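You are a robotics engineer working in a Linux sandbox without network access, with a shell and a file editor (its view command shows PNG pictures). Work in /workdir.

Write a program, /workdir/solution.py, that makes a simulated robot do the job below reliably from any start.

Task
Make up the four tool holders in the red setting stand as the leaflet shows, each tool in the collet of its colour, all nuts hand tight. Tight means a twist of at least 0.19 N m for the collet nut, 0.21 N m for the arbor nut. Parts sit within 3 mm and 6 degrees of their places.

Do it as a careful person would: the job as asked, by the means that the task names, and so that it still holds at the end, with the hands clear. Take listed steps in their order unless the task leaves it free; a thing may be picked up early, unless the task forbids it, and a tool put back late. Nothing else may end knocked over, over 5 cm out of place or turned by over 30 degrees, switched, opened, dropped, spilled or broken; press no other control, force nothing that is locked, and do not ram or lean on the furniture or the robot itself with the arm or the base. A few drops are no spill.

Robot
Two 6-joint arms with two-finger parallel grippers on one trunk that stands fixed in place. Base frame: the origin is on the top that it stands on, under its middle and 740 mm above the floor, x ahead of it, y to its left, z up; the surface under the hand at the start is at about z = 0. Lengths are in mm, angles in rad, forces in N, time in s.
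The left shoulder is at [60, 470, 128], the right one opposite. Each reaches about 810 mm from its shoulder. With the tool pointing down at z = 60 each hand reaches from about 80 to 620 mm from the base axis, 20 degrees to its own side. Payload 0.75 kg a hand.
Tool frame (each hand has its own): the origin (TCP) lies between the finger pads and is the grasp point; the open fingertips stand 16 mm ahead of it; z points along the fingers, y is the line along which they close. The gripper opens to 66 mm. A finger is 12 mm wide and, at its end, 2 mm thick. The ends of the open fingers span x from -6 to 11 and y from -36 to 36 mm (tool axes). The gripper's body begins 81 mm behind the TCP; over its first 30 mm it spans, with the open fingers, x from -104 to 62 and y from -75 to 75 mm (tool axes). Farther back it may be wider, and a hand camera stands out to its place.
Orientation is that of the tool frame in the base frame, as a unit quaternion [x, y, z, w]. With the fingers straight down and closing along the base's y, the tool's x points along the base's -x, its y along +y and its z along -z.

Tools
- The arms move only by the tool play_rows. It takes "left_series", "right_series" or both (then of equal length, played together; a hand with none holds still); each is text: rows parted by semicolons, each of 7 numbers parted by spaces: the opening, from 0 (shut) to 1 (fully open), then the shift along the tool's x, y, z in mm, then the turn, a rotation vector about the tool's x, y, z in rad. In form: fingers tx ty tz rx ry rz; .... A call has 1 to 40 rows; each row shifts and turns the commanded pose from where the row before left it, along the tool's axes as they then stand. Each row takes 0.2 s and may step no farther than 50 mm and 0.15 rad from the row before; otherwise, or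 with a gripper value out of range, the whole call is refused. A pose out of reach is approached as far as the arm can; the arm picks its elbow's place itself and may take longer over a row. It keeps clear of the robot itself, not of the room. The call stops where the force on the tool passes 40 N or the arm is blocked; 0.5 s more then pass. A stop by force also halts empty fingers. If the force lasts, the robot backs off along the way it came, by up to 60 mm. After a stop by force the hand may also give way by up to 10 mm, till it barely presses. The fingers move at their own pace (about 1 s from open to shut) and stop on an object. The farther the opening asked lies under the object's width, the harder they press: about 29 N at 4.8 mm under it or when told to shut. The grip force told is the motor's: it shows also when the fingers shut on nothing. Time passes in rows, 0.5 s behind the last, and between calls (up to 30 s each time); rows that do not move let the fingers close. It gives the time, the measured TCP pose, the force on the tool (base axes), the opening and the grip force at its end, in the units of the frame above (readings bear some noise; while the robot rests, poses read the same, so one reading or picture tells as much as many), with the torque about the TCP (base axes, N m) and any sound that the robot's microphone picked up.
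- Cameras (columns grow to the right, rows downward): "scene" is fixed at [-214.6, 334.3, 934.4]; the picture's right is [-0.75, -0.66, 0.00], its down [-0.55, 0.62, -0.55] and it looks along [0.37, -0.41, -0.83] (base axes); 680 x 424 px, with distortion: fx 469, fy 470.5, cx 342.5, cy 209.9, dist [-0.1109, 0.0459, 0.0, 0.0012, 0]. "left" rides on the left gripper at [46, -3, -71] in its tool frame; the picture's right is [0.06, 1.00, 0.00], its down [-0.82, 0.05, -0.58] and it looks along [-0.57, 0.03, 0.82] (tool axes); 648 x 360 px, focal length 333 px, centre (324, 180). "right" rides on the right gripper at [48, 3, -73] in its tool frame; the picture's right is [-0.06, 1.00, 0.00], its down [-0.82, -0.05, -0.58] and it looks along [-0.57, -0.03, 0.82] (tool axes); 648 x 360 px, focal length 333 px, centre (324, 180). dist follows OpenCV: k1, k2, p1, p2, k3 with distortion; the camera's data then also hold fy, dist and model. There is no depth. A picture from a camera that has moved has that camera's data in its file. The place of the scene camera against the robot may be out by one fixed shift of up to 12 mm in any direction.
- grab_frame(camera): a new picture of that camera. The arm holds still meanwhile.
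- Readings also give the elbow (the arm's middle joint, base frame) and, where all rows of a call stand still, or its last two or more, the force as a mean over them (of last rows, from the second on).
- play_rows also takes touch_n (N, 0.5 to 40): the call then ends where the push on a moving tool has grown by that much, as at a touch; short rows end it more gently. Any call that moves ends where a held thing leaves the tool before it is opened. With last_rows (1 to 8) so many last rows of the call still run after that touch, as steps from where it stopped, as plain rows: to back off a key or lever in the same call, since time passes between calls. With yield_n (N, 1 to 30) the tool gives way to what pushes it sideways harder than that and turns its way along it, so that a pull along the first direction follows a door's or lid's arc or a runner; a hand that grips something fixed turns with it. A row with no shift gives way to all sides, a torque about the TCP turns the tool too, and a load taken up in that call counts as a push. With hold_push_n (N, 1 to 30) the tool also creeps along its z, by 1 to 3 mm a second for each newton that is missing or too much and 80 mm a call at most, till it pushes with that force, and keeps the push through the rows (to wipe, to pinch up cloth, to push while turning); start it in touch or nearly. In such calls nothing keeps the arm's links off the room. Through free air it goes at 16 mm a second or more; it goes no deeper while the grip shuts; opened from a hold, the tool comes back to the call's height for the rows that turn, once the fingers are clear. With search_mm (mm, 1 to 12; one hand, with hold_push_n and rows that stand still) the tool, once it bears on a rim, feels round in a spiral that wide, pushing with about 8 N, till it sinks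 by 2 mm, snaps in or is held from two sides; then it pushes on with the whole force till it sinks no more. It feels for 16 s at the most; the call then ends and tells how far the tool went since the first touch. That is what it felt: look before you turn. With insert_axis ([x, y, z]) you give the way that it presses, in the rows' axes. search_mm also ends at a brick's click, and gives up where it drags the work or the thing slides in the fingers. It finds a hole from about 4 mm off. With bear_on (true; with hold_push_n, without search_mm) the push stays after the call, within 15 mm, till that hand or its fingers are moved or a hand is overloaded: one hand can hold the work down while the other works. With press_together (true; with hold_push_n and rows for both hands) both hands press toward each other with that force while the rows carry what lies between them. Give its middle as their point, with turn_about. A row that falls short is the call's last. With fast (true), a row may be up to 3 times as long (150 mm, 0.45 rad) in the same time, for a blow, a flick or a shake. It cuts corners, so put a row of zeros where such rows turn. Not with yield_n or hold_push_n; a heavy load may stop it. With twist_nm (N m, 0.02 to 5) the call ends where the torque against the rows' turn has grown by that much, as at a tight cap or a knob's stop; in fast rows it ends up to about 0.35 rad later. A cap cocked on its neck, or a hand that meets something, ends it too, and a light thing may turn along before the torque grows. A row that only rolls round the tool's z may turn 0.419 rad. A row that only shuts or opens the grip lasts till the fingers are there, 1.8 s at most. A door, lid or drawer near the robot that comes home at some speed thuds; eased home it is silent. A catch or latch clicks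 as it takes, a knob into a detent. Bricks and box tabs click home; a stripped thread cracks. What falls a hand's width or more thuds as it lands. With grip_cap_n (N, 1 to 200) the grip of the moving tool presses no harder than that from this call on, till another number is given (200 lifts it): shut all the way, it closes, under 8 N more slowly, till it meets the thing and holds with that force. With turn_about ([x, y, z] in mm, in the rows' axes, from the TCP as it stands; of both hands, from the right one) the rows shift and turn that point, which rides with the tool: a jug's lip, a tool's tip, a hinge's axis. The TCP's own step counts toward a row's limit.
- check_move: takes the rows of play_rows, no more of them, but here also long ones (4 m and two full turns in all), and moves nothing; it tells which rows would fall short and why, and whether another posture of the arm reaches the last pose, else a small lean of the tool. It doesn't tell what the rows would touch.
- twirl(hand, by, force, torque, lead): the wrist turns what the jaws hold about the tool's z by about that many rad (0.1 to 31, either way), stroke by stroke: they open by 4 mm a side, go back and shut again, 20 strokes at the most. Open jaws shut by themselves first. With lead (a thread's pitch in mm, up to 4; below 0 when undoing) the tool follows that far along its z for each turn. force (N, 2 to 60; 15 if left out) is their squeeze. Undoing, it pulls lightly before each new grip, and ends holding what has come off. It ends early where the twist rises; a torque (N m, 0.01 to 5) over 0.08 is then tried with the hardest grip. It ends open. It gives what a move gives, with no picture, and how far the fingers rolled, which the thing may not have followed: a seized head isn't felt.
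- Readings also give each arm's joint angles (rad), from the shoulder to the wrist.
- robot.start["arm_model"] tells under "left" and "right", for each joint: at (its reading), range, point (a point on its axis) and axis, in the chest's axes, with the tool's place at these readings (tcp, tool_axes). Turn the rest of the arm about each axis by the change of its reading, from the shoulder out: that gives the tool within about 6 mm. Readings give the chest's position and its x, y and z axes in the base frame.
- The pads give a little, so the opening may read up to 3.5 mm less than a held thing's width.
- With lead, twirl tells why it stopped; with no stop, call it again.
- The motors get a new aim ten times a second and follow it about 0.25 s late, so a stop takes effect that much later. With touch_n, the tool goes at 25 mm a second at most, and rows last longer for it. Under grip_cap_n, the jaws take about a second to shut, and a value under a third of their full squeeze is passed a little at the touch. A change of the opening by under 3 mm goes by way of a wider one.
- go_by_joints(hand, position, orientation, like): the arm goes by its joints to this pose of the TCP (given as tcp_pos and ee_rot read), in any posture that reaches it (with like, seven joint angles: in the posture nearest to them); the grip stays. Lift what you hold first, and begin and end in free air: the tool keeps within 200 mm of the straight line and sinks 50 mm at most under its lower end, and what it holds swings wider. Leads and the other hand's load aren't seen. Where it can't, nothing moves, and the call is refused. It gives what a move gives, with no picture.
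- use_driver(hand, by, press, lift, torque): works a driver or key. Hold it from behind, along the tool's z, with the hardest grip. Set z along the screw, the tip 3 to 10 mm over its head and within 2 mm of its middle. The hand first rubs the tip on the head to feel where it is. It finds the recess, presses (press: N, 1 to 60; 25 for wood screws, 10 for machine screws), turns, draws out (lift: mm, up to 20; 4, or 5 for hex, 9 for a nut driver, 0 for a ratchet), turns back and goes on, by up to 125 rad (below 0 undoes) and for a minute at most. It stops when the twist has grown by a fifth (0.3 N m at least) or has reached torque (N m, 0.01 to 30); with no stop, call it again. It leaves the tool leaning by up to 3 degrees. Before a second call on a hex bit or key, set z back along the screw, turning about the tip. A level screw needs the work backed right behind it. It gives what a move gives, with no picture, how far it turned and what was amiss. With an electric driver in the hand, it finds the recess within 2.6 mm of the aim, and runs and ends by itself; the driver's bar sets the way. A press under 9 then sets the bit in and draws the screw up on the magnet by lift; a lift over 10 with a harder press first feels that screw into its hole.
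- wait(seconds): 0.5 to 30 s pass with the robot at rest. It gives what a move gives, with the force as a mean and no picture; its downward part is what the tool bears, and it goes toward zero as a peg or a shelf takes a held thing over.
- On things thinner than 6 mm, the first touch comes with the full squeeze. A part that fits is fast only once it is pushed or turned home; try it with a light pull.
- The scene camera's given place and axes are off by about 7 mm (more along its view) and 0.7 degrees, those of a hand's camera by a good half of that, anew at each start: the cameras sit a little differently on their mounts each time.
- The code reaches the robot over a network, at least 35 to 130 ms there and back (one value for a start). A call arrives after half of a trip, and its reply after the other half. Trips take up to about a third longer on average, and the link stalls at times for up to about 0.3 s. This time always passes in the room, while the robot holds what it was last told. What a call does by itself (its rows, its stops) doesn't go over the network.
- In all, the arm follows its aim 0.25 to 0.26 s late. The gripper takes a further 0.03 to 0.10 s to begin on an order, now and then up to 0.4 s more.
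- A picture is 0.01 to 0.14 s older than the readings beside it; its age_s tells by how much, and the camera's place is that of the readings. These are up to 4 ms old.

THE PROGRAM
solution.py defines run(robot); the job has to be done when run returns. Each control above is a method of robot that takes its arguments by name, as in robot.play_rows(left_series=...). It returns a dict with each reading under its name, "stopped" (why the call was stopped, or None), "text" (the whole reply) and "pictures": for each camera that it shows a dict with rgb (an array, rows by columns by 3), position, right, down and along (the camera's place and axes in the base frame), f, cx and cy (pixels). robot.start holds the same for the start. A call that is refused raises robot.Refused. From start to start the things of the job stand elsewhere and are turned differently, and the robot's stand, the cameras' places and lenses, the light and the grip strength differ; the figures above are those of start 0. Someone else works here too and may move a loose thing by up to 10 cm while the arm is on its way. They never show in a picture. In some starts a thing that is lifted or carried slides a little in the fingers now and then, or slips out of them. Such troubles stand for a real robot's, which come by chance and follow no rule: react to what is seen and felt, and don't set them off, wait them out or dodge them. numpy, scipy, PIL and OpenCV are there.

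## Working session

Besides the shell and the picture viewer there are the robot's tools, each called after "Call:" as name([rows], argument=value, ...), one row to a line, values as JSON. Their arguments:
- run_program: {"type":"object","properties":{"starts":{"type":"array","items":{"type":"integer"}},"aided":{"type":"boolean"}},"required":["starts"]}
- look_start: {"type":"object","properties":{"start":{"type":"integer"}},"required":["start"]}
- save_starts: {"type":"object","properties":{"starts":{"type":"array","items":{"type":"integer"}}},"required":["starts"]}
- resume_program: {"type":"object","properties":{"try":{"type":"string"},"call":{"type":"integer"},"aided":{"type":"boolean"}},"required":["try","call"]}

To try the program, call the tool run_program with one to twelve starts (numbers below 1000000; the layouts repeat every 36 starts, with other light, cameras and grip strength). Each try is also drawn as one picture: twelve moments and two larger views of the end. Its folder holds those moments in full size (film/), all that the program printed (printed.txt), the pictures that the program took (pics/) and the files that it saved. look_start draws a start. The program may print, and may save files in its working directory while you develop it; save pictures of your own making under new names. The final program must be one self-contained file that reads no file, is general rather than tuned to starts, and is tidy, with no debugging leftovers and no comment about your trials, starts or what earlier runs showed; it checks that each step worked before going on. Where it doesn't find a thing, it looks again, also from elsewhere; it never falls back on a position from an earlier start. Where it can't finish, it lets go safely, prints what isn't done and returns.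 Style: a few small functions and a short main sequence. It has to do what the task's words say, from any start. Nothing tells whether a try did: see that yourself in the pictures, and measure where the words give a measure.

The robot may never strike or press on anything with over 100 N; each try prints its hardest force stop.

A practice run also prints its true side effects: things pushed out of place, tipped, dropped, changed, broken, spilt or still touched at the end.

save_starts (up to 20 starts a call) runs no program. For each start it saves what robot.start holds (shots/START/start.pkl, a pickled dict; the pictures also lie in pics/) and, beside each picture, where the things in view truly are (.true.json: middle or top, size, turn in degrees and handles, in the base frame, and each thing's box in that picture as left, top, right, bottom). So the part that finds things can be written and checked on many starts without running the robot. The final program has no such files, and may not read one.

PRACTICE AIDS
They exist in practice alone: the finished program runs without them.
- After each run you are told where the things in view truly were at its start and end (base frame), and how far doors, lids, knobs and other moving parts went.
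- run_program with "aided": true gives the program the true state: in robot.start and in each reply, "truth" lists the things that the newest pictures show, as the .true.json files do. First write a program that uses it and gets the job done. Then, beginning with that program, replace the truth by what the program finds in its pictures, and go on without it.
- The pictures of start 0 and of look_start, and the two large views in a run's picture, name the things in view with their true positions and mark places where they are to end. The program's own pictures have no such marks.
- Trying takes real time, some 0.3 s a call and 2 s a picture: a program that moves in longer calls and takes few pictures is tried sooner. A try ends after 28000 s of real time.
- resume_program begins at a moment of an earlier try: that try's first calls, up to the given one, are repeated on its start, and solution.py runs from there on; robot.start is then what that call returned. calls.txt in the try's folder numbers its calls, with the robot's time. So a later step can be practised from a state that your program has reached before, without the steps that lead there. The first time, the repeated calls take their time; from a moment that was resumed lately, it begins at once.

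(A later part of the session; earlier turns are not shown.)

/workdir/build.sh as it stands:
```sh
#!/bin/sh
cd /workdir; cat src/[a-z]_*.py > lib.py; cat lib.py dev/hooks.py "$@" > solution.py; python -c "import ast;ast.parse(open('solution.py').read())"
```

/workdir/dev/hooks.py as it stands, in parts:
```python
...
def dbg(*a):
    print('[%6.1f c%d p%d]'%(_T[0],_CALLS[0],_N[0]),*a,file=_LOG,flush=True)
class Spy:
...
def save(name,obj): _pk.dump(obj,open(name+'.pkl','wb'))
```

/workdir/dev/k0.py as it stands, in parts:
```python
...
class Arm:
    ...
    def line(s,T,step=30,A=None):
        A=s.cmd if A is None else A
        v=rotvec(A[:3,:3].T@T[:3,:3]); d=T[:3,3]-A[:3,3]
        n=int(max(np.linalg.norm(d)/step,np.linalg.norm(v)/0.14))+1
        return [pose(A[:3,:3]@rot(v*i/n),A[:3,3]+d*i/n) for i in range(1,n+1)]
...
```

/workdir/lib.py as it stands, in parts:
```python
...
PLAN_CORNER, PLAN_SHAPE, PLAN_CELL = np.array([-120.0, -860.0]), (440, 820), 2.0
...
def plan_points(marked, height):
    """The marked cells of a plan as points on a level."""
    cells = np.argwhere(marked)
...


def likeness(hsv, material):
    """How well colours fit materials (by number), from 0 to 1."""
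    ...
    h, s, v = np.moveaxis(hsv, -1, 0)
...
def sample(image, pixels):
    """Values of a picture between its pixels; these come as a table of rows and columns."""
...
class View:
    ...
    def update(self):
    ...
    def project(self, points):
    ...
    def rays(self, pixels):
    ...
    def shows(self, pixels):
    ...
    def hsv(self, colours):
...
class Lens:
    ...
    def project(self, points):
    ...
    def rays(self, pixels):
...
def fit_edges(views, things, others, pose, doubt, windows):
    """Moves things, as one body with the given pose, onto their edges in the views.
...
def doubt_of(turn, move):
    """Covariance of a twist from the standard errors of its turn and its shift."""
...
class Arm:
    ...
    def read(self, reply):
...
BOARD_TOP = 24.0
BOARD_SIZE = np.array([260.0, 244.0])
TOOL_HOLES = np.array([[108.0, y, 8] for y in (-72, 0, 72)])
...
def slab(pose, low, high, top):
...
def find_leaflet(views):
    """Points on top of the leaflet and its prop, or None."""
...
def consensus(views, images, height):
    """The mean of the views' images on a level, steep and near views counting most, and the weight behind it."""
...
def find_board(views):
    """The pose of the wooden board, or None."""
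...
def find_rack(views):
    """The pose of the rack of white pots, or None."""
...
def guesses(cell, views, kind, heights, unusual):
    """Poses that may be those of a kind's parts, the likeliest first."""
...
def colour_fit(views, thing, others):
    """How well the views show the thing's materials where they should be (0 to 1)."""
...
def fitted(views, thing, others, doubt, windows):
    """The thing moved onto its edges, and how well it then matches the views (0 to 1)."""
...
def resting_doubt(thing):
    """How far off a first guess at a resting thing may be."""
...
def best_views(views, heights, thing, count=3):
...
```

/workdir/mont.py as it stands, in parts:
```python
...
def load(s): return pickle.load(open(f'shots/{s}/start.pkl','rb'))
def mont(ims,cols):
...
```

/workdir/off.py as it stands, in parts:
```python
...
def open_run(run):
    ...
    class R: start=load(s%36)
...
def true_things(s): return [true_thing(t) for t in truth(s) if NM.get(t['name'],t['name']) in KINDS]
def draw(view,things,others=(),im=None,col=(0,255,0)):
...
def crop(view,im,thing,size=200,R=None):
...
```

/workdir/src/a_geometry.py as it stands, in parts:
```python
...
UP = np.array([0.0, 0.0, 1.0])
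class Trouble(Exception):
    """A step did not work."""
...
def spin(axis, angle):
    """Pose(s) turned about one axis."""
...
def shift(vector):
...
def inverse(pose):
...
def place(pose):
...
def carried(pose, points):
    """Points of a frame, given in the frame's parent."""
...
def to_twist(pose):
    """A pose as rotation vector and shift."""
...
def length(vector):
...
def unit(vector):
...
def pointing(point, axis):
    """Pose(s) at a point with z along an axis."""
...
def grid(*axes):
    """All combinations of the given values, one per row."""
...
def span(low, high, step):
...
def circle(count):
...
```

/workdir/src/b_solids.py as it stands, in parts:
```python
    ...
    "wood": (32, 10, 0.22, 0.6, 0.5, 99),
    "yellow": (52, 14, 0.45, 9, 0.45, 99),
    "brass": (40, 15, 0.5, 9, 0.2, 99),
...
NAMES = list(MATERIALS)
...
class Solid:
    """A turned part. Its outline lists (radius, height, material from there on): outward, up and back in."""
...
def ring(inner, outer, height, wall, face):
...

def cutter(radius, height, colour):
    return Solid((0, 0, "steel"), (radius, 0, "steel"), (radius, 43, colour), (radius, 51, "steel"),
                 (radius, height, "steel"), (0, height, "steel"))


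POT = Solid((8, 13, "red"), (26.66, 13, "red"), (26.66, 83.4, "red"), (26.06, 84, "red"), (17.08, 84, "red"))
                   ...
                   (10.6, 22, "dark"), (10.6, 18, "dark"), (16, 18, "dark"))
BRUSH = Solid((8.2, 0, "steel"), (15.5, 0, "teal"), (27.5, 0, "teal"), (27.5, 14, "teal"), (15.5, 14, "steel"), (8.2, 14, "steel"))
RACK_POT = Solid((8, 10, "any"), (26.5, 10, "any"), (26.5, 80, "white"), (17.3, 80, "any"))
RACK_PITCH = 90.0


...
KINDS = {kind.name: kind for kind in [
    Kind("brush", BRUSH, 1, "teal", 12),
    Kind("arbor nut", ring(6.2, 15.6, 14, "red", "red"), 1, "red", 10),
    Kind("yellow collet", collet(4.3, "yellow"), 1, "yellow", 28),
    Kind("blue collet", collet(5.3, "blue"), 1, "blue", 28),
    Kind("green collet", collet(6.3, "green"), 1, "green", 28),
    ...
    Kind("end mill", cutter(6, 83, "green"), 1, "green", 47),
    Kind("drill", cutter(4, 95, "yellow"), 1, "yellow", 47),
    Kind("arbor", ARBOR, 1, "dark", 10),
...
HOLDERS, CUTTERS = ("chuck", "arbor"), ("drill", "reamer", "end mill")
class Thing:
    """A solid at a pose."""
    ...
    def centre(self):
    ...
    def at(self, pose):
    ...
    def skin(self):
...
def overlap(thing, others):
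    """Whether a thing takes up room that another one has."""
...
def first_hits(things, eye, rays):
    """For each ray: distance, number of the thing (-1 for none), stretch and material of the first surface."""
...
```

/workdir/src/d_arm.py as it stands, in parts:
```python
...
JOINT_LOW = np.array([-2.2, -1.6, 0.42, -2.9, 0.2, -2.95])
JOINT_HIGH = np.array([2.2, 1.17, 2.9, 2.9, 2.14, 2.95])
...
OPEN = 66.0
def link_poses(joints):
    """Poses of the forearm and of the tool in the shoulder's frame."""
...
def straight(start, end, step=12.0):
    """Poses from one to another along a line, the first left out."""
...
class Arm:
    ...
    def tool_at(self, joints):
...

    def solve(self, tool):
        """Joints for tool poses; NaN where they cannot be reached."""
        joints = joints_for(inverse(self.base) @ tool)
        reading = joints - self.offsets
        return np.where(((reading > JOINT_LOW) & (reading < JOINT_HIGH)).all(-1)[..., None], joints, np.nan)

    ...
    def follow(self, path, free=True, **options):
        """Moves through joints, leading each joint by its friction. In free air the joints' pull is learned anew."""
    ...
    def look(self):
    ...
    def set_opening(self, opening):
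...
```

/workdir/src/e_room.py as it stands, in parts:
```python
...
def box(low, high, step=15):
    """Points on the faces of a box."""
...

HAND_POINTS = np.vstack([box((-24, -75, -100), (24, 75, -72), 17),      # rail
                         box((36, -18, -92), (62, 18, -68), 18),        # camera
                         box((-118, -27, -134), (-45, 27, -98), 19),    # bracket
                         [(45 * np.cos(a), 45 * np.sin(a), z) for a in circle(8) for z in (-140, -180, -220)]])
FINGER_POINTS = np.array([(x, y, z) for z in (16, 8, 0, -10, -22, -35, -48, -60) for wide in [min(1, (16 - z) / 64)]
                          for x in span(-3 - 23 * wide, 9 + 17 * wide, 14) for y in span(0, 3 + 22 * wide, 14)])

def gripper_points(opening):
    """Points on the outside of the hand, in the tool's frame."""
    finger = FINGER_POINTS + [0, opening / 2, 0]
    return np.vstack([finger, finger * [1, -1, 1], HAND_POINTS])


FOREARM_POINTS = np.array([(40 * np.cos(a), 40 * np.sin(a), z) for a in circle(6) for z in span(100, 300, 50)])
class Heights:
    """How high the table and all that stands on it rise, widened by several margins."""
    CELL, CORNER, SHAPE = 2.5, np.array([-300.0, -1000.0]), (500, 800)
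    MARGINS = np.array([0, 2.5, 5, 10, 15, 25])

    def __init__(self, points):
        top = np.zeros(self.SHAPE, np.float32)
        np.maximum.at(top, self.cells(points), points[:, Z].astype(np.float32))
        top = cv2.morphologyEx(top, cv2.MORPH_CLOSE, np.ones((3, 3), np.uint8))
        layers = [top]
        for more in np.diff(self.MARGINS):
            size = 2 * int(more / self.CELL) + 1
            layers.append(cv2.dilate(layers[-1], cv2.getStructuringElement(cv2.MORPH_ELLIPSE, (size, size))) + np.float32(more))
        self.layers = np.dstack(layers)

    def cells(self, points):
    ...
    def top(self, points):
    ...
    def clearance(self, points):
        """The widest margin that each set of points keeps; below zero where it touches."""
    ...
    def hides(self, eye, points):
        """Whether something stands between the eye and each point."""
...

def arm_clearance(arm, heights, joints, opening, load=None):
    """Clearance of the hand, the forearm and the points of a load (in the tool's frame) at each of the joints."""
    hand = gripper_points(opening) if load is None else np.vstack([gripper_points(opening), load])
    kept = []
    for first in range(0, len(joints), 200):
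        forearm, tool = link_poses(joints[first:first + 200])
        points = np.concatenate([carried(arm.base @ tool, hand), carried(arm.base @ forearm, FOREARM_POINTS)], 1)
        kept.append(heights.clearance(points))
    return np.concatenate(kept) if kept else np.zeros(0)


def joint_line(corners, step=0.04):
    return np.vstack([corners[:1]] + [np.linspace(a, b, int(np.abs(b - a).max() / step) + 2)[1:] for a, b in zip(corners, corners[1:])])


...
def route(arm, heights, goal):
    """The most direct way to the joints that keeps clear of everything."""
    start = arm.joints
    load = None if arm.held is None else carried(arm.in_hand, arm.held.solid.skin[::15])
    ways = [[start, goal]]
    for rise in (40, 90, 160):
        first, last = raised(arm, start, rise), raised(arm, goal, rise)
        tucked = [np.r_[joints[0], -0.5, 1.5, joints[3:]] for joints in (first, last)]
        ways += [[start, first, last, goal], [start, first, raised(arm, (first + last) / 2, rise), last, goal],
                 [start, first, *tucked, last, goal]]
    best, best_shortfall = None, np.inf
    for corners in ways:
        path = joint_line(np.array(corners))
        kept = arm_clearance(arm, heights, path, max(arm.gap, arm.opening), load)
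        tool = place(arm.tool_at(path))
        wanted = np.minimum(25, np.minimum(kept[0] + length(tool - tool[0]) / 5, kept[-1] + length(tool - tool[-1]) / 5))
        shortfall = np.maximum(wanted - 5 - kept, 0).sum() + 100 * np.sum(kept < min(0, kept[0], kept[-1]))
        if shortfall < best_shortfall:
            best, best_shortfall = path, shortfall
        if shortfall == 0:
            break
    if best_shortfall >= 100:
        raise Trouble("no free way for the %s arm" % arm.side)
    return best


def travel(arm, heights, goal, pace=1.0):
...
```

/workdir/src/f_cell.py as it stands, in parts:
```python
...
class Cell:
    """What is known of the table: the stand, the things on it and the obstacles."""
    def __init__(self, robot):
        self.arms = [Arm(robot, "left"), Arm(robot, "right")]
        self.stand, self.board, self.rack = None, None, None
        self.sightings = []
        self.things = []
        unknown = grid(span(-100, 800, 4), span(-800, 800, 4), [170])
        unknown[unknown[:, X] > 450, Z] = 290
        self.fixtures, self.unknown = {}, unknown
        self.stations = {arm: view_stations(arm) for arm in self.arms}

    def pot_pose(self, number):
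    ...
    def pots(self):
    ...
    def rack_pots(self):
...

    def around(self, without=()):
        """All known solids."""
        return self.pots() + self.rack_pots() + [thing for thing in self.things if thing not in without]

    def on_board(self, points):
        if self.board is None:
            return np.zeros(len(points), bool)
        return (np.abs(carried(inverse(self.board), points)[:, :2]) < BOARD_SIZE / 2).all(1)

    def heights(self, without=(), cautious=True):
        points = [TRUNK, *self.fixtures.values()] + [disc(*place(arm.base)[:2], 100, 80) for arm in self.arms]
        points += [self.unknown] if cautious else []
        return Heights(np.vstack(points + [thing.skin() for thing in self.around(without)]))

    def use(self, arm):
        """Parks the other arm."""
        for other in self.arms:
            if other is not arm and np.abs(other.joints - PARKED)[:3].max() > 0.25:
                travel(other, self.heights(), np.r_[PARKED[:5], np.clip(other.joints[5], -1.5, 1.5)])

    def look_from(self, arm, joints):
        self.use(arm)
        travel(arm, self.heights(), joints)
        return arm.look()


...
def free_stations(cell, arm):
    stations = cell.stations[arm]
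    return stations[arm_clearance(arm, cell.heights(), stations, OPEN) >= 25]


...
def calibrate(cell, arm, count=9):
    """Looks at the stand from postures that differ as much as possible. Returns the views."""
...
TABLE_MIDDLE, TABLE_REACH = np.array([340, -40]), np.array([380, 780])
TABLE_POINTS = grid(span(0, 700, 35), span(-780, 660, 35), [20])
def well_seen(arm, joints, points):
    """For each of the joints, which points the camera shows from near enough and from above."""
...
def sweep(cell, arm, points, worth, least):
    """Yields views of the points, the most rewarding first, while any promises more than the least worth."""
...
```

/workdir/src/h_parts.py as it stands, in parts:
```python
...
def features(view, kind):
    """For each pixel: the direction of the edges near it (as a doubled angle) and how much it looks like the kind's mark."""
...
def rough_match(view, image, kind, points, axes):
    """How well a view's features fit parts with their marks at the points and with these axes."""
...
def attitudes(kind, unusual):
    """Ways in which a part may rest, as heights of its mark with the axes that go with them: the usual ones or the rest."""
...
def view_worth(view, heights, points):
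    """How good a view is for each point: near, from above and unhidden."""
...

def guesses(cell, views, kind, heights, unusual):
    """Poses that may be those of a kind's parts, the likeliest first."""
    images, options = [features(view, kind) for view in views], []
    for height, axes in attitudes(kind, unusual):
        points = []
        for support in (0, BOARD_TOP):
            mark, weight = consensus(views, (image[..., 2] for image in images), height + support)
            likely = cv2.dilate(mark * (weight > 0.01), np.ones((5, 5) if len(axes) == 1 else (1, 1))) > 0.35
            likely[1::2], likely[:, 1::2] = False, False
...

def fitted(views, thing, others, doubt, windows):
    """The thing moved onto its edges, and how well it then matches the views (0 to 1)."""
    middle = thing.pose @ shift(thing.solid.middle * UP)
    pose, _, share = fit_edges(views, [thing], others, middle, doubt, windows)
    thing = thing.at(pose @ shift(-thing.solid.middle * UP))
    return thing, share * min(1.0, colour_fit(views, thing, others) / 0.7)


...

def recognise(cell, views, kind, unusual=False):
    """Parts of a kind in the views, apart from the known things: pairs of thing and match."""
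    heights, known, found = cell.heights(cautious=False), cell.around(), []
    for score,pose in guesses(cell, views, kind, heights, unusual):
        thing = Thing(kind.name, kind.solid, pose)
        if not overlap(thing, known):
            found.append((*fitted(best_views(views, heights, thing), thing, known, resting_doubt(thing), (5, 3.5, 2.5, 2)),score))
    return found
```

```bash
cd /workdir && python - <<'EOF'
s=open('src/b_solids.py').read()
s=s.replace('''def cutter(radius, height, colour):
    return Solid((0, 0, "steel"), (radius, 0, "steel"), (radius, 43, colour), (radius, 51, "steel"),
                 (radius, height, "steel"), (0, height, "steel"))''','''def cutter(radius, height, colour, flutes="steel"):
    return Solid((0, 0, "steel"), (radius, 0, "steel"), (radius, 44.7, colour), (radius, 50.3, "steel"),
                 (radius, 52, flutes), (radius, height, "steel"), (0, height, "steel"))''')
s=s.replace('cutter(4, 95, "yellow")','cutter(4, 95, "yellow", "brass")').replace('(27.5, 0, "teal"), (27.5, 14, "teal")','(27.5, 0, "any"), (27.5, 14, "teal")')
s=s.replace('"yellow": (52, 14,','"yellow": (51, 14,')
s=s.replace('RACK_PITCH = 90.0','RACK_PITCH = 90.0\nSOCKET = ring(6.8, 20, 16, "any", "any")')
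open('src/b_solids.py','w').write(s)
s=open('src/f_cell.py').read()
s=s.replace('''    def around(self''','''    def sockets(self):
        return [] if self.board is None else [Thing("socket", SOCKET, self.board @ shift(point)) for point in TOOL_HOLES]

    def around(self''').replace("self.pots() + self.rack_pots() +","self.pots() + self.rack_pots() + self.sockets() +")
open('src/f_cell.py','w').write(s)
s=open('src/h_parts.py').read()
s=s.replace("> 0.35\n            likely","> (0.1 if kind.name in CUTTERS else 0.35)\n            likely")
open('src/h_parts.py','w').write(s)
EOF
./build.sh dev/r2.py; cat > t18.py <<'EOF'
from off import *
import sys
def prep(s):
    cell,views=open_run(f'011_start{s}'); views=[v for v in views if v.gap>60]
    cell.fixtures['leaflet']=find_leaflet(views); cell.board=find_board(views); cell.rack=find_rack(views); return cell,views
if __name__=='__main__':
  for s in map(int,sys.argv[2:]):
    cell,views=prep(s); T=true_things(s); print('start',s,end=': ')
    for kind in KINDS.values():
        if sys.argv[1]!='all' and kind.name not in sys.argv[1]: continue
        t0=time.time(); R=sorted(recognise(cell,views,kind),key=lambda r:-r[1]); out=[]
        for t,m,sc in R[:kind.count+1]:
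            d=min([(length(t.centre-o.centre),o.name) for o in T]); out.append('%.2f/%.2f%s'%(m,sc,'*' if d[0]<9 and d[1]==kind.name else '(%s %.0f)'%(d[1][:6],d[0]) if d[0]<40 else ''))
        print(kind.name,*out,end=' | ')
    print()
EOF
python t18.py brush,drill,reamer,"end mill" 0 1 2 3 4 5 > tmp/o1 & python t18.py brush,drill,reamer,"end mill" 6 7 8 9 10 11 > tmp/o2; wait; cat tmp/o1 tmp/o2
```

```text
start 0: brush 0.54/0.30* 0.07/0.21(brush 11) | reamer 0.18/0.16(blue c 18) 0.18/0.28* | end mill 0.27/0.21(green  9) | drill 0.51/0.23* 0.07/0.14(yellow 16) | 
start 1: brush 0.60/0.40* 0.08/0.15(brush 14) | reamer 0.35/0.31* 0.18/0.18(blue c 22) | end mill 0.19/0.17(green  12) | drill 0.68/0.23* 0.14/0.22(yellow 18) | 
start 2: brush 0.39/0.35* 0.16/0.28* | reamer 0.26/0.14(blue c 20) 0.18/0.27* | end mill 0.36/0.24(green  10) 0.03/0.13* | drill 0.52/0.25* 0.17/0.16(yellow 16) | 
start 3: brush 0.13/0.32* 0.09/0.24(brush 11) | reamer 0.15/0.16(blue c 20) 0.05/0.27* | end mill 0.30/0.22(green  10) 0.29/0.38* | drill 0.33/0.30* 0.17/0.18(yellow 15) | 
start 4: brush 0.16/0.34* 0.13/0.28* | reamer 0.25/0.32* 0.22/0.16(blue c 20) | end mill 0.24/0.36* 0.21/0.13(green  11) | drill 0.52/0.34* 0.23/0.16(yellow 17) | 
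start 5: brush 0.37/0.37* 0.14/0.29(brush 9) | reamer 0.58/0.23* 0.27/0.17(blue c 20) | end mill 0.46/0.27* 0.40/0.31(green  9) | drill 0.58/0.34* 0.14/0.15(yellow 18) | 
start 6: brush 0.49/0.38* 0.14/0.26(brush 12) | reamer 0.40/0.27* 0.37/0.17(blue c 19) | end mill 0.35/0.42(green  14) 0.21/0.33* | drill 0.67/0.38* 0.09/0.15(yellow 21) | 
start 7: brush 0.51/0.37* 0.18/0.30* | reamer 0.39/0.32* 0.21/0.18(blue c 18) | end mill 0.32/0.20(green  9) 0.20/0.35* | drill 0.68/0.36* 0.11/0.15(drill 21) | 
start 8: brush 0.18/0.37* 0.12/0.22(brush 15) | reamer 0.51/0.30* 0.23/0.19(blue c 20) | end mill 0.27/0.21(green  12) | drill 0.15/0.20(yellow 21) 0.03/0.16(collet 36) | 
start 9: brush 0.28/0.37(brush 9) 0.17/0.29* | reamer 0.17/0.19(blue c 18) 0.10/0.33* | end mill 0.35/0.32(green  12) 0.25/0.40* | drill 0.49/0.38* 0.06/0.14(yellow 15) | 
start 10: brush 0.58/0.31* 0.36/0.29* | reamer 0.36/0.34* 0.14/0.16(blue c 18) | end mill 0.51/0.40* 0.42/0.22(green  9) | drill 0.58/0.25* 0.10/0.12(yellow 17) | 
start 11: brush 0.17/0.38* 0.11/0.23(brush 10) | reamer 0.12/0.17(blue c 19) | end mill 0.29/0.33* 0.21/0.24(green  10) | drill 0.42/0.22 0.23/0.19(yellow 18) | 
```

```bash
cd /workdir && cat > t24.py <<'EOF'
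from t18 import *
ims=[]
for s,name in [(int(a.split(':')[0]),a.split(':')[1]) for a in sys.argv[1:]]:
    cell,views=prep(s); H=cell.heights(cautious=False); k=KINDS[name]; T=[t for t in true_things(s) if t.name==name]
    G=guesses(cell,views,k,H,False)
    for tt in T:
        sc,pose=min(G,key=lambda g:length(Thing('',k.solid,g[1]).centre-tt.centre)); t=Thing(name,k.solid,pose); vs=best_views(views,H,tt)
        t2,m=fitted(vs,t,cell.around(),resting_doubt(t),(5,3.5,2.5,2)); t3,m3=fitted(vs,tt,cell.around(),resting_doubt(t),(8,5,3.5,2.5,2))
        print(s,name,sc,t.centre-tt.centre,t2.centre-tt.centre,m,'from truth',t3.centre-tt.centre,m3,colour_fit(vs,t3,cell.around()))
        for v in vs:
            ims.append(crop(v,draw(v,[t3],cell.around(),draw(v,[t2],cell.around(),col=(0,0,255))),tt,210))
cv2.imwrite('tmp/a.png',mont(ims,6))
EOF
python t24.py 3:brush 8:brush 3:reamer 9:reamer "0:end mill" 8:drill 11:reamer 5:arbor
```

```text
3 brush 0.31743962938372833 [-2. -7.  0.] [ 0.01 -4.78  0.07] 0.12633609581890698 from truth [ 3.38  1.89 -0.2 ] 0.6422485559043464 0.7524814
8 brush 0.3713904030231787 [-2. -7.  0.] [ 0.19 -5.46  0.04] 0.17559315078264676 from truth [ 6.16 -0.32 -0.1 ] 0.6978857113688004 0.73409694
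3 reamer 0.26693745685534886 [2. 3. 0.] [2.97 2.15 0.07] 0.05359766199848715 from truth [2.95 2.06 0.09] 0.06792094642159673 0.07621579
9 reamer 0.33089426524751286 [-6.  0.  0.] [-6.07 -0.23 -0.18] 0.09608598847076091 from truth [-5.88 -0.25 -0.18] 0.08390137185470486 0.08656509
0 end mill 0.2092058200221411 [ 20.  181.  -24.5] [ 20.56 179.88 -24.64] 0.30403938910282513 from truth [-2.33 -2.13  0.07] 0.22284697864015288 0.20255695
8 drill 0.24648647855527034 [ 9.  13.  -0.5] [ 7.79  9.   -0.35] 0.28385435634758704 from truth [ 7.22  0.98 -0.02] 0.526277345693345 0.5475848
11 reamer 0.1670536241887869 [ -33. -233.  -24.] [ -33.35 -232.61  -24.  ] 0.30747480113211834 from truth [ 2.81  2.19 -0.08] 0.26138299612116667 0.25044352
5 arbor 0.2394962127269316 [ 26.12 -77.83   0.7 ] [ 25.09 -77.63  -1.3 ] 0.4190673856342458 from truth [-2.31  0.95  0.42] 0.3045695363571181 0.7227411
```

View /workdir/tmp/a.png

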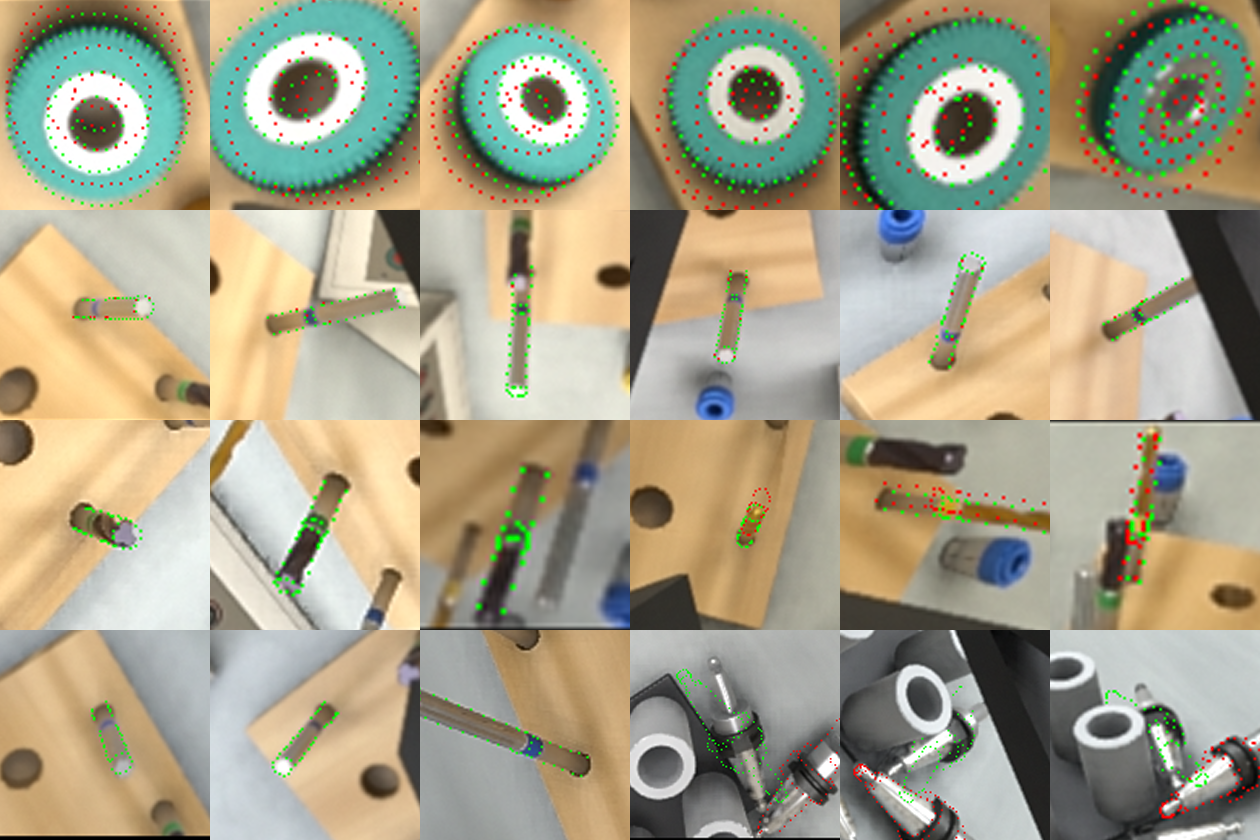

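```bash
cd /workdir && python - <<'EOF'
s=open('src/h_parts.py').read()
a=s.index('def guesses('); b=s.index('def fitted(')
s=s[:a]+'''def likely_points(cell, views, marks, height, spreading):
    """Points at a height over the table or the board near which the views show a mark."""
    points = []
    for support in (0, BOARD_TOP):
        mark, weight = consensus(views, marks, height + support)
        likely = cv2.dilate(mark * (weight > 0.01), np.ones((2 * int(spreading / PLAN_CELL) + 1,) * 2)) > 0.3
        likely[1::2], likely[:, 1::2] = False, False
        level = plan_points(likely, height + support)
        points.append(level[cell.on_board(level) == (support > 0)])
    return np.vstack(points)


def guesses(cell, views, kind, heights, unusual):
    """Yields poses that may be those of a kind's parts, the likeliest first."""
    images, options = [features(view, kind) for view in views], []
    for height, axes in attitudes(kind, unusual):
        if kind.name in CUTTERS and not unusual:
            points = np.vstack([carried(socket.pose, grid(span(-6, 6, 2), span(-6, 6, 2), [kind.mark_height])) for socket in cell.sockets()])
        else:
            points = likely_points(cell, views, [image[..., 2] for image in images], height, 0.7 * kind.solid.radius * (len(axes) == 1))
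        points = points[(heights.top(points) < points[:, Z]) & (np.abs(points[:, :2] - TABLE_MIDDLE) < TABLE_REACH).all(1)]
        worth = np.array([view_worth(view, heights, points) for view in views])
        worth *= worth >= np.sort(worth, axis=0)[-min(4, len(views))]
        scores = np.zeros((len(points), len(axes)))
        for view, image, own in zip(views, images, worth / (worth.sum(0) + 1e-3)):
            shown = np.flatnonzero(own)
            for part in np.array_split(shown, len(shown) * len(axes) // 4000 + 1) if len(shown) else []:
                score = rough_match(view, image, kind, np.repeat(points[part], len(axes), 0), np.tile(axes, (len(part), 1)))
                scores[part] += own[part, None] * score.reshape(len(part), -1)
        options.append(np.c_[scores.max(1), points, axes[scores.argmax(1)]])
    options = np.vstack(options)
    while np.any(options[:, 0] > 0.1):
        _, point, axis = np.split(options[options[:, 0].argmax()], [1, 4])
        yield pointing(point, axis) @ shift(-kind.mark_height * UP)
        options = options[(length(options[:, 1:4] - point) > 15) | (options[:, 4:] @ axis < 0.9)]


def colour_fit(views, thing, others):
    """How well the views show the thing's materials where they should be (0 to 1)."""
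    fits, materials = [np.zeros(0)], [np.zeros(0)]
    for view in views:
        pixels = view.project(thing.skin()[::len(thing.solid.skin) // 700 + 1])
        pixels = pixels[view.shows(pixels)]
        _, which, _, material = first_hits([thing] + others, view.eye, view.rays(pixels))
        telling = (which == 0) & (material > NAMES.index("steel"))
        if telling.any():
            fits.append(likeness(view.hsv(sample(view.rgb, pixels[telling][None]))[0], material[telling]))
            materials.append(material[telling])
    fits, materials = np.concatenate(fits), np.concatenate(materials)
    share = 85 if thing.name in CUTTERS else 45
    return min([np.percentile(fits[materials == material], share) for material in np.unique(materials)], default=0.5)


'''+s[b:]
a=s.index('def recognise(')
s=s[:a]+'''def candidates(cell, views, kind, unusual):
    """What may be parts of a kind in the views, apart from the known things: pairs of thing and match."""
    heights, taken, found = cell.heights(cautious=False), cell.around(), []
    for pose in guesses(cell, views, kind, heights, unusual):
        thing = Thing(kind.name, kind.solid, pose)
        if not overlap(thing, taken):
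            found.append(fitted(best_views(views, heights, thing), thing, taken, resting_doubt(thing), (5, 3.5, 2.5, 2)))
            taken += [found[-1][0]] if found[-1][1] > 0.5 else []
        if len(found) > (9 if kind.name in HOLDERS else kind.count + 2):
            break
    return found


def recognise(cell, views, names, unusual=False):
    """Adds the missing parts of these kinds that the views show to the known things."""
    found = [entry for name in names if cell.missing(name) for entry in candidates(cell, views, KINDS[name], unusual)]
    for thing, match in sorted(found, key=lambda entry: -entry[1]):
        if match > 0.33 and cell.missing(thing.name) and not overlap(thing, cell.around()):
            cell.things.append(thing)
        thing.match = match
    return found


'''
open('src/h_parts.py','w').write(s)
s=open('src/f_cell.py').read()
s=s.replace('''    def on_board(self''','''    def missing(self, name):
        return KINDS[name].count - sum(thing.name == name for thing in self.things)

    def on_board(self''')
open('src/f_cell.py','w').write(s)
EOF
./build.sh dev/r2.py; cat > t18.py <<'EOF'
from off import *
import sys
def prep(s):
    cell,views=open_run(f'011_start{s}'); views=[v for v in views if v.gap>60]
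    cell.fixtures['leaflet']=find_leaflet(views); cell.board=find_board(views); cell.rack=find_rack(views); return cell,views
if __name__=='__main__':
  for s in map(int,sys.argv[1:]):
    cell,views=prep(s); T=true_things(s); t0=time.time(); F=recognise(cell,views,KINDS); t1=time.time()
    def lab(t):
        d=min([(length(t.centre-o.centre),o.name) for o in T]); return '%s%.2f%s'%(t.name[:2]+t.name.split()[-1][0],t.match,'' if d[0]<10 and d[1]==t.name or t.name=='arbor nut' else '(%s %.0f)'%(d[1][:6],d[0]) if d[0]<40 else '(x)')
    miss=[n for n in KINDS if cell.missing(n)]
    print(s,'%.0fs'%(t1-t0),*map(lab,cell.things),'MISS',miss,'rej',*[lab(t) for t,m in sorted(F,key=lambda e:-e[1]) if t not in cell.things and not overlap(t,cell.around())][:2])
    if miss:
        n=len(cell.things); recognise(cell,views,miss,True); print('    unusual %.0fs'%(time.time()-t1),*map(lab,cell.things[n:]))
EOF
python t18.py 0 1 2 3 4 5 > tmp/o1 & python t18.py 6 7 8 9 10 11 > tmp/o2; wait; cat tmp/o1 tmp/o2
```

```text
0 15s waw0.87 enm0.78 rer0.75 brb0.73 sps0.72 arn0.64 grc0.64 con0.62 yec0.61 blc0.56 chc0.54 ara0.54 chc0.53 chc0.52 con0.50 con0.49 drd0.46 MISS [] rej chc0.46(arbor 16) waw0.12(x)
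1 14s enm0.80 rer0.78 drd0.74 waw0.73 con0.64 chc0.64 brb0.61 grc0.61 con0.58 yec0.56 blc0.54 sps0.48 arn0.48 ara0.48 con0.48 chc0.45 chc0.39 MISS [] rej waw0.21(x) sps0.02(x)
2 16s blc0.88 brb0.73 sps0.71 waw0.68 con0.67 grc0.66 chc0.66 drd0.65 chc0.63 con0.61 con0.59 arn0.58 ara0.56 yec0.53 rer0.51 chc0.47 MISS ['end mill'] rej ara0.51(chuck 20) waw0.22(x)
    unusual 1s
3 18s waw0.80 blc0.67 enm0.65 brb0.65 sps0.64 chc0.57 con0.55 chc0.53 grc0.50 arn0.50 chc0.49 ara0.49 con0.48 drd0.45 con0.41 yec0.39 MISS ['reamer'] rej ara0.10(x) arn0.00
    unusual 1s
4 18s waw0.86 rer0.82 sps0.78 con0.77 arn0.76 brb0.69 enm0.67 chc0.66 yec0.63 grc0.61 blc0.61 chc0.56 drd0.55 con0.55 con0.54 chc0.50 ara0.50 MISS [] rej chc0.21(x) chc0.17(x)
5 18s waw0.91 enm0.87 rer0.82 sps0.73 blc0.71 arn0.66 brb0.66 chc0.64 con0.64 drd0.62 chc0.61 grc0.61 chc0.59 con0.58 con0.57 yec0.50 MISS ['arbor'] rej ara0.28(arbor 16) waw0.18(x)
    unusual 15s ara0.39
6 16s rer0.77 enm0.72 drd0.71 blc0.70 waw0.70 arn0.68 brb0.64 ara0.63 grc0.61 yec0.61 chc0.58 sps0.54 con0.49 chc0.46(chuck 10) con0.43 con0.42 chc0.40(chuck 13) MISS [] rej chc0.05(x) ara0.04(x)
7 15s sps0.85 waw0.80 grc0.79 rer0.79 drd0.70 enm0.69 brb0.63 con0.61 con0.57 blc0.54 chc0.53 chc0.52 con0.51 ara0.50 arn0.47 yec0.46 MISS ['chuck'] rej chc0.21(x) arn0.00
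    unusual 11s
8 17s blc0.80 enm0.79 rer0.77 sps0.72(x) drd0.69 waw0.69 brb0.69 con0.66 yec0.64 con0.63 grc0.62 con0.61 arn0.61 ara0.59 chc0.57 chc0.53 chc0.49 MISS [] rej chc0.16(x) waw0.15(x)
9 17s waw0.78 blc0.70 sps0.68 chc0.60 brb0.60 enm0.58 chc0.58 drd0.57 chc0.57 arn0.53 ara0.52 yec0.51 con0.44 grc0.40 con0.35 MISS ['collet nut', 'reamer'] rej con0.33 rer0.24
    unusual 4s
10 18s enm0.84 drd0.81 arn0.81 waw0.80 rer0.77 yec0.77 brb0.69 blc0.67 chc0.67 chc0.63 grc0.62 con0.61 con0.59 con0.55 sps0.52 chc0.52 ara0.42 MISS [] rej chc0.12(x) ara0.11(x)
11 17s waw0.81 enm0.77 rer0.72 sps0.72 chc0.71 chc0.67 brb0.60 ara0.58 con0.58 arn0.57 yec0.56 blc0.55 chc0.52 drd0.50(x) grc0.49 con0.49 con0.47 MISS [] rej chc0.22(x) waw0.22(x)
```

```bash
cd /workdir && python - <<'EOF'
s=open('src/e_room.py').read()
s=s.replace("box((-24, -75, -100), (24, 75, -72), 17),      # rail","box((-24, -75, -100), (24, 75, -80), 17),      # rail")
s=s.replace("for z in (16, 8, 0, -10, -22, -35, -48, -60)","for z in (16, 8, 0, -10, -22, -35, -48, -60, -72)")
s=s.replace('''def gripper_points(opening):
    """Points on the outside of the hand, in the tool's frame."""
    finger = FINGER_POINTS + [0, opening / 2, 0]
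    return np.vstack([finger, finger * [1, -1, 1], HAND_POINTS])
''','''def finger_points(opening):
    finger = FINGER_POINTS + [0, opening / 2, 0]
    return np.vstack([finger, finger * [1, -1, 1]])
''')
s=s.replace('''    """How high the table and all that stands on it rise, widened by several margins."""''','''    """How high the table and all that stands on it rise, widened by several margins. None is kept from a given floor."""''')
s=s.replace('''    def __init__(self, points):
        top = np.zeros(self.SHAPE, np.float32)
        np.maximum.at(top, self.cells(points), points[:, Z].astype(np.float32))
        top = cv2.morphologyEx(top, cv2.MORPH_CLOSE, np.ones((3, 3), np.uint8))
''','''    def __init__(self, points, floor=-np.inf):
        top = np.zeros(self.SHAPE, np.float32)
        np.maximum.at(top, self.cells(points), points[:, Z].astype(np.float32))
        top = cv2.morphologyEx(top, cv2.MORPH_CLOSE, np.ones((3, 3), np.uint8))
        ground = np.minimum(top, floor)
        top[top <= floor] = -99
''').replace("self.layers = np.dstack(layers)","self.layers = np.maximum(np.dstack(layers), ground[..., None])")
a=s.index("def arm_clearance"); b=s.index("def joint_line")
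s=s[:a]+'''def body_points(arm, joints):
    forearm, tool = link_poses(joints)
    return np.concatenate([carried(arm.base @ tool, HAND_POINTS), carried(arm.base @ forearm, FOREARM_POINTS)], 1)


def arm_clearance(arm, heights, joints, opening, load=np.zeros((0, 3))):
    """Clearance of the forearm, the hand and the points of a load (in the tool's frame) at each of the joints."""
    ahead = np.vstack([finger_points(opening), load])
    return np.concatenate([np.minimum(heights.clearance(body_points(arm, part)), heights.clearance(carried(arm.tool_at(part), ahead)))
                           for part in np.array_split(joints, len(joints) // 200 + 1)])


'''+s[b:]
s=s.replace("load = None if arm.held is None else","load = np.zeros((0, 3)) if arm.held is None else")
s=s.rstrip('\n')+'''


def glide(arm, goal, step=15.0, **options):
    """Moves the tool along a line."""
    path = arm.solve(straight(arm.tool, goal, step))
    if np.isnan(path).any() or np.abs(np.diff(np.vstack([arm.joints, path]), axis=0)).max() > 0.8:
        raise Trouble("the %s arm cannot reach" % arm.side)
    return arm.follow(path, **options)


def settle(arm, goal, tolerance=1.0, point=np.zeros(3), step=15.0):
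    """Brings the tool to a pose in free air, correcting till a point of its frame is in place."""
    for _ in range(5):
        if glide(arm, goal, step)["stopped"]:
            raise Trouble("the %s hand met something" % arm.side)
        miss = length(carried(arm.tool, point[None]) - carried(goal, point[None]))[0]
        if miss < tolerance:
            break
    return miss


'''
open('src/e_room.py','w').write(s)
s=open('src/d_arm.py').read()
s=s.replace('''    def solve(self, tool):
        """Joints for tool poses; NaN where they cannot be reached."""''','''    def solve(self, tool, margin=0.0):
        """Joints for tool poses; NaN where they cannot be reached with a margin."""''').replace("(reading > JOINT_LOW) & (reading < JOINT_HIGH)","(reading > JOINT_LOW + margin) & (reading < JOINT_HIGH - margin)")
open('src/d_arm.py','w').write(s)
s=open('src/f_cell.py').read()
s=s.replace("def heights(self, without=(), cautious=True):","def heights(self, without=(), cautious=False, floor=-np.inf):").replace("self.around(without)]))","self.around(without)]), floor)")
s=s.replace("        points += [self.unknown] if cautious else []","        points += [self.unknown] if cautious else []")
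s=s.replace("travel(other, self.heights(),","travel(other, self.heights(cautious=True),").replace("travel(arm, self.heights(), joints)","travel(arm, self.heights(cautious=True), joints)").replace("arm_clearance(arm, cell.heights(), stations","arm_clearance(arm, cell.heights(cautious=True), stations").replace("cell.heights(cautious=False)","cell.heights()")
s=s.replace("        self.things = []\n","        self.things, self.stacks = [], [[] for _ in range(4)]\n")
s=s.replace("        return self.pots() + self.rack_pots() + self.sockets() + [thing for thing in self.things if thing not in without]","        return self.pots() + self.rack_pots() + self.sockets() + [thing for thing in self.things if thing not in without and thing.pose is not None]")
open('src/f_cell.py','w').write(s)
s=open('src/h_parts.py').read()
s=s.replace("cell.heights(cautious=False)","cell.heights()")
s=s.rstrip('\n')+'''


def survey(cell, views):
    """Looks over the table and notes the fixtures and the parts on it."""
    heights = cell.heights()
    worth = (heights.top(TABLE_POINTS) < TABLE_POINTS[:, Z]).astype(float)
    for view in views:
        view.update()
        worth[well_seen(view.arm, (view.reading + view.arm.offsets)[None], TABLE_POINTS)[0] & ~heights.hides(view.eye, TABLE_POINTS)] *= 0.15
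    for arm in cell.arms[::-1]:
        views += sweep(cell, arm, TABLE_POINTS, worth, 14)
    leaflet, cell.board, cell.rack = find_leaflet(views), find_board(views), find_rack(views)
    if leaflet is None or cell.board is None:
        raise Trouble("the leaflet or the board is not to be seen")
    keys = [slab(cell.pot_pose(number), (-7, side * 22 - 5), (7, side * 22 + 5), POT.top + 10) for number in range(4) for side in (-1, 1)]
    cell.fixtures = {"leaflet": leaflet, "board": slab(cell.board, -BOARD_SIZE / 2, BOARD_SIZE / 2, BOARD_TOP),
                     "stand": np.vstack([slab(cell.stand, (-54, -180), (39, 180), POT.bottom), *keys])}
    if cell.rack is not None:
        cell.fixtures["rack"] = slab(cell.rack, (-81, -81), (81, 81), RACK_POT.bottom)
    cell.unknown = cell.unknown * [1, 1, 0] + 120 * UP
    recognise(cell, views, KINDS)


'''
open('src/h_parts.py','w').write(s)
EOF
cat > src/i_hands.py <<'EOF'
# ---------------------------------------------------------------- gripping

class Grip:
    """A way to hold a part: at a height of its axis, where it has some width, with the tool tilted from the axis."""

    def __init__(self, height, width, tilt, cost):
        self.height, self.width, self.tilt, self.cost = height, width, tilt, cost
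        self.in_hand = shift([1.5, 0, 0]) @ spin(Y, np.pi + tilt) @ shift(-height * UP)


def grips(height, width, tilts, cost=0.0):
    return [Grip(height, width, np.radians(tilt), cost + abs(tilt) / 30) for tilt in tilts]


SLIGHT, STEEP = (0, 10, -10, 20, -20, 30, -30), (40, -40, 50, -50, 60, -60, 70, -70, 80, -80, 90, -90)
GRIPS = {
    "chuck": grips(41, 32, SLIGHT) + grips(10, 45, STEEP),
    "arbor": grips(54, 16, SLIGHT) + grips(10, 45, STEEP),
    "yellow collet": grips(31, 25, SLIGHT + STEEP),
    "blue collet": grips(31, 25, SLIGHT + STEEP),
    "green collet": grips(31, 25, SLIGHT + STEEP),
    "drill": grips(76, 8, SLIGHT + STEEP),
    "reamer": grips(78, 10, SLIGHT + STEEP),
    "end mill": grips(70, 12, SLIGHT + STEEP),
    "collet nut": grips(19, 42, SLIGHT),
    "spacer": grips(19, 30, SLIGHT),
    "brush": grips(19, 55, SLIGHT),
    "washer": grips(18.5, 36, SLIGHT),
    "arbor nut": grips(19, 30, SLIGHT),
}


class Stance:
    """Where an arm stands to take or give a part, with what opening, and how far it comes from above."""

    def __init__(self, arm, grip, tool, opening, rise, cost):
        self.arm, self.grip, self.tool, self.opening, self.rise, self.cost = arm, grip, tool, opening, rise, cost

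    @property
    def hover(self):
        return shift(self.rise * UP) @ self.tool


def stance(arm, heights, grip, pose, rise, in_hand=None, near=None):
    """The best way round a part's axis to hold it at a pose, or None."""
    tools = pose @ spin(Z, circle(48)) @ inverse(grip.in_hand if in_hand is None else in_hand)
    joints, above = arm.solve(tools, 0.1), arm.solve(shift(rise * UP) @ tools, 0.07)
    reached = np.abs(joints - above).max(1) < 0.8
    if not reached.any():
        return None
    tools, joints = tools[reached], joints[reached]
    cost = grip.cost + 6 * np.abs(tools[:, Z, Y]) + 0.3 * np.abs(joints[:, 3]) + 0.1 * np.abs(joints[:, 5])
    cost += np.interp(heights.clearance(body_points(arm, joints)), [0, 2.5, 5, 10, 15, 25], [99, 9, 4, 1.5, 0.5, 0])
    cost += 0 if near is None else 2 * length(joints - near)
    openings = np.minimum(grip.width + np.array([16, 8]), OPEN)
    costs = np.array([cost + tight + np.interp(heights.clearance(carried(tools, finger_points(opening))), [-2.5, 0, 2.5, 5, 10], [99, 7, 3, 1, 0])
                      for opening, tight in zip(openings, (0, 1.5))])
    wide, best = np.unravel_index(costs.argmin(), costs.shape)
    return Stance(arm, grip, tools[best], openings[wide], rise, costs.min()) if costs.min() < 99 else None


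def underside(thing):
    return thing.skin()[:, Z].min()


def heights_for_taking(cell, thing):
    return cell.heights([thing], floor=(BOARD_TOP if cell.on_board(thing.centre[None])[0] else 0) + 1.0)


def look_closely(cell, view, thing):
    """Measures a thing anew in a near view. Returns the match."""
    others = cell.around([thing])
    seen, match = fitted([view], thing, others, resting_doubt(thing), (14, 9, 5, 3, 2))
    dbg("look", thing.name, "match %.2f" % match, seen.centre - thing.centre, seen.axis)
    if match > 0.25:
        thing.pose = seen.pose
    return match


def pick(cell, thing, plan):
    arm, grip = plan.arm, plan.grip
    cell.use(arm)
    arm.opening = OPEN
    travel(arm, cell.heights(), arm.solve(plan.hover))
    if look_closely(cell, arm.look(), thing) < 0.25:
        raise Trouble("the %s is not where it was" % thing.name)
    plan = stance(arm, heights_for_taking(cell, thing), grip, thing.pose, plan.rise - 10, near=arm.solve(plan.tool))
    if plan is None:
        raise Trouble("no room for the fingers at the %s" % thing.name)
    arm.opening = plan.opening
    m1 = settle(arm, shift(30 * UP) @ plan.tool, 2.0)
    m2 = settle(arm, plan.tool, 1.5, step=8)
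    before = arm.tool
    arm.set_opening(0)
    dbg("gripped", thing.name, arm.side, "tilt %.0f cost %.1f open %.0f miss %.1f %.1f gap %.1f" % (np.degrees(grip.tilt), plan.cost, plan.opening, m1, m2, arm.gap), to_twist(inverse(before) @ arm.tool)[3:])
    in_hand = inverse(arm.tool) @ thing.pose
    arm.held, arm.in_hand = thing, centred(in_hand)
    glide(arm, plan.hover, 10)
    thing.pose = None


def centred(in_hand):
    """A part's pose in the hand once the flat pads have closed on it."""
    axis = unit(in_hand[:3, Z] * [1, 0, 1])
    return shift(place(in_hand) * [1, 0, 1]) @ spin(Y, np.arctan2(axis[X], axis[Z]))


def look_at_load(cell, arm, view):
    """Measures how the part sits in the hand. Returns the match."""
    thing = arm.held.at(view.tool @ arm.in_hand)
    pose, _, share = fit_edges([view], [thing], [], view.tool, doubt_of([0.01, 0.08, 0.01], [2, 0.5, 2]), (14, 9, 5, 3, 2))
    dbg("load", thing.name, "share %.2f gap %.1f" % (share, arm.gap), to_twist(inverse(view.tool) @ pose) * [57, 57, 57, 1, 1, 1])
    if share > 0.25:
        arm.in_hand = inverse(view.tool) @ pose @ arm.in_hand
    return share


EOF
cat >> dev/hooks.py <<'EOF'
class _P(_pk.Pickler):
    def persistent_id(s,o):
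        if isinstance(o,type) and globals().get(o.__name__) is o: return ('g',o.__name__)
        if isinstance(o,Spy): return ('r',)
        if isinstance(o,Solid): return ('s',[k for k in KINDS if KINDS[k].solid is o][0])
def checkpoint(cell,name):
    u,cell.unknown=cell.unknown,cell.unknown.astype(np.float32)
    _P(open('ck_%s.pkl'%name,'wb')).dump((cell,_CALLS[0],_N[0],_T[0])); cell.unknown=u; dbg('CHECKPOINT',name,'call',_CALLS[0])
def restore(robot,path):
    class U(_pk.Unpickler):
        def persistent_load(s,p): return globals()[p[1]] if p[0]=='g' else robot if p[0]=='r' else KINDS[p[1]].solid
    cell,_CALLS[0],_N[0],_T[0]=U(open(path,'rb')).load(); return cell
def tr(*names):
    for t in _TRUTH[0] or []:
        if any(n in t['name'] for n in names): dbg('   TRUE',t['name'],t['centre'],'yaw',t['yaw'],'tilt',t['tilt'],t.get('foot_top_z'))
EOF
cat > dev/r3.py <<'EOF'
def run(robot):
    robot=Spy(robot); cell=Cell(robot); t0=_time.process_time()
    views=[v for arm in cell.arms for v in calibrate(cell,arm,10)]
    survey(cell,views)
    save('cal',([a.errors for a in cell.arms],cell.stand,[(s[0].side,)+s[1:] for s in cell.sightings],[a.lens.grey for a in cell.arms]))
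    for t in cell.things: dbg(t.name,t.centre,t.axis,t.match)
    checkpoint(cell,'survey')
    print(_T,_N,_CALLS,_time.process_time()-t0,[n for n in KINDS if cell.missing(n)])
EOF
./build.sh dev/r3.py
```

```text
(no output)
```

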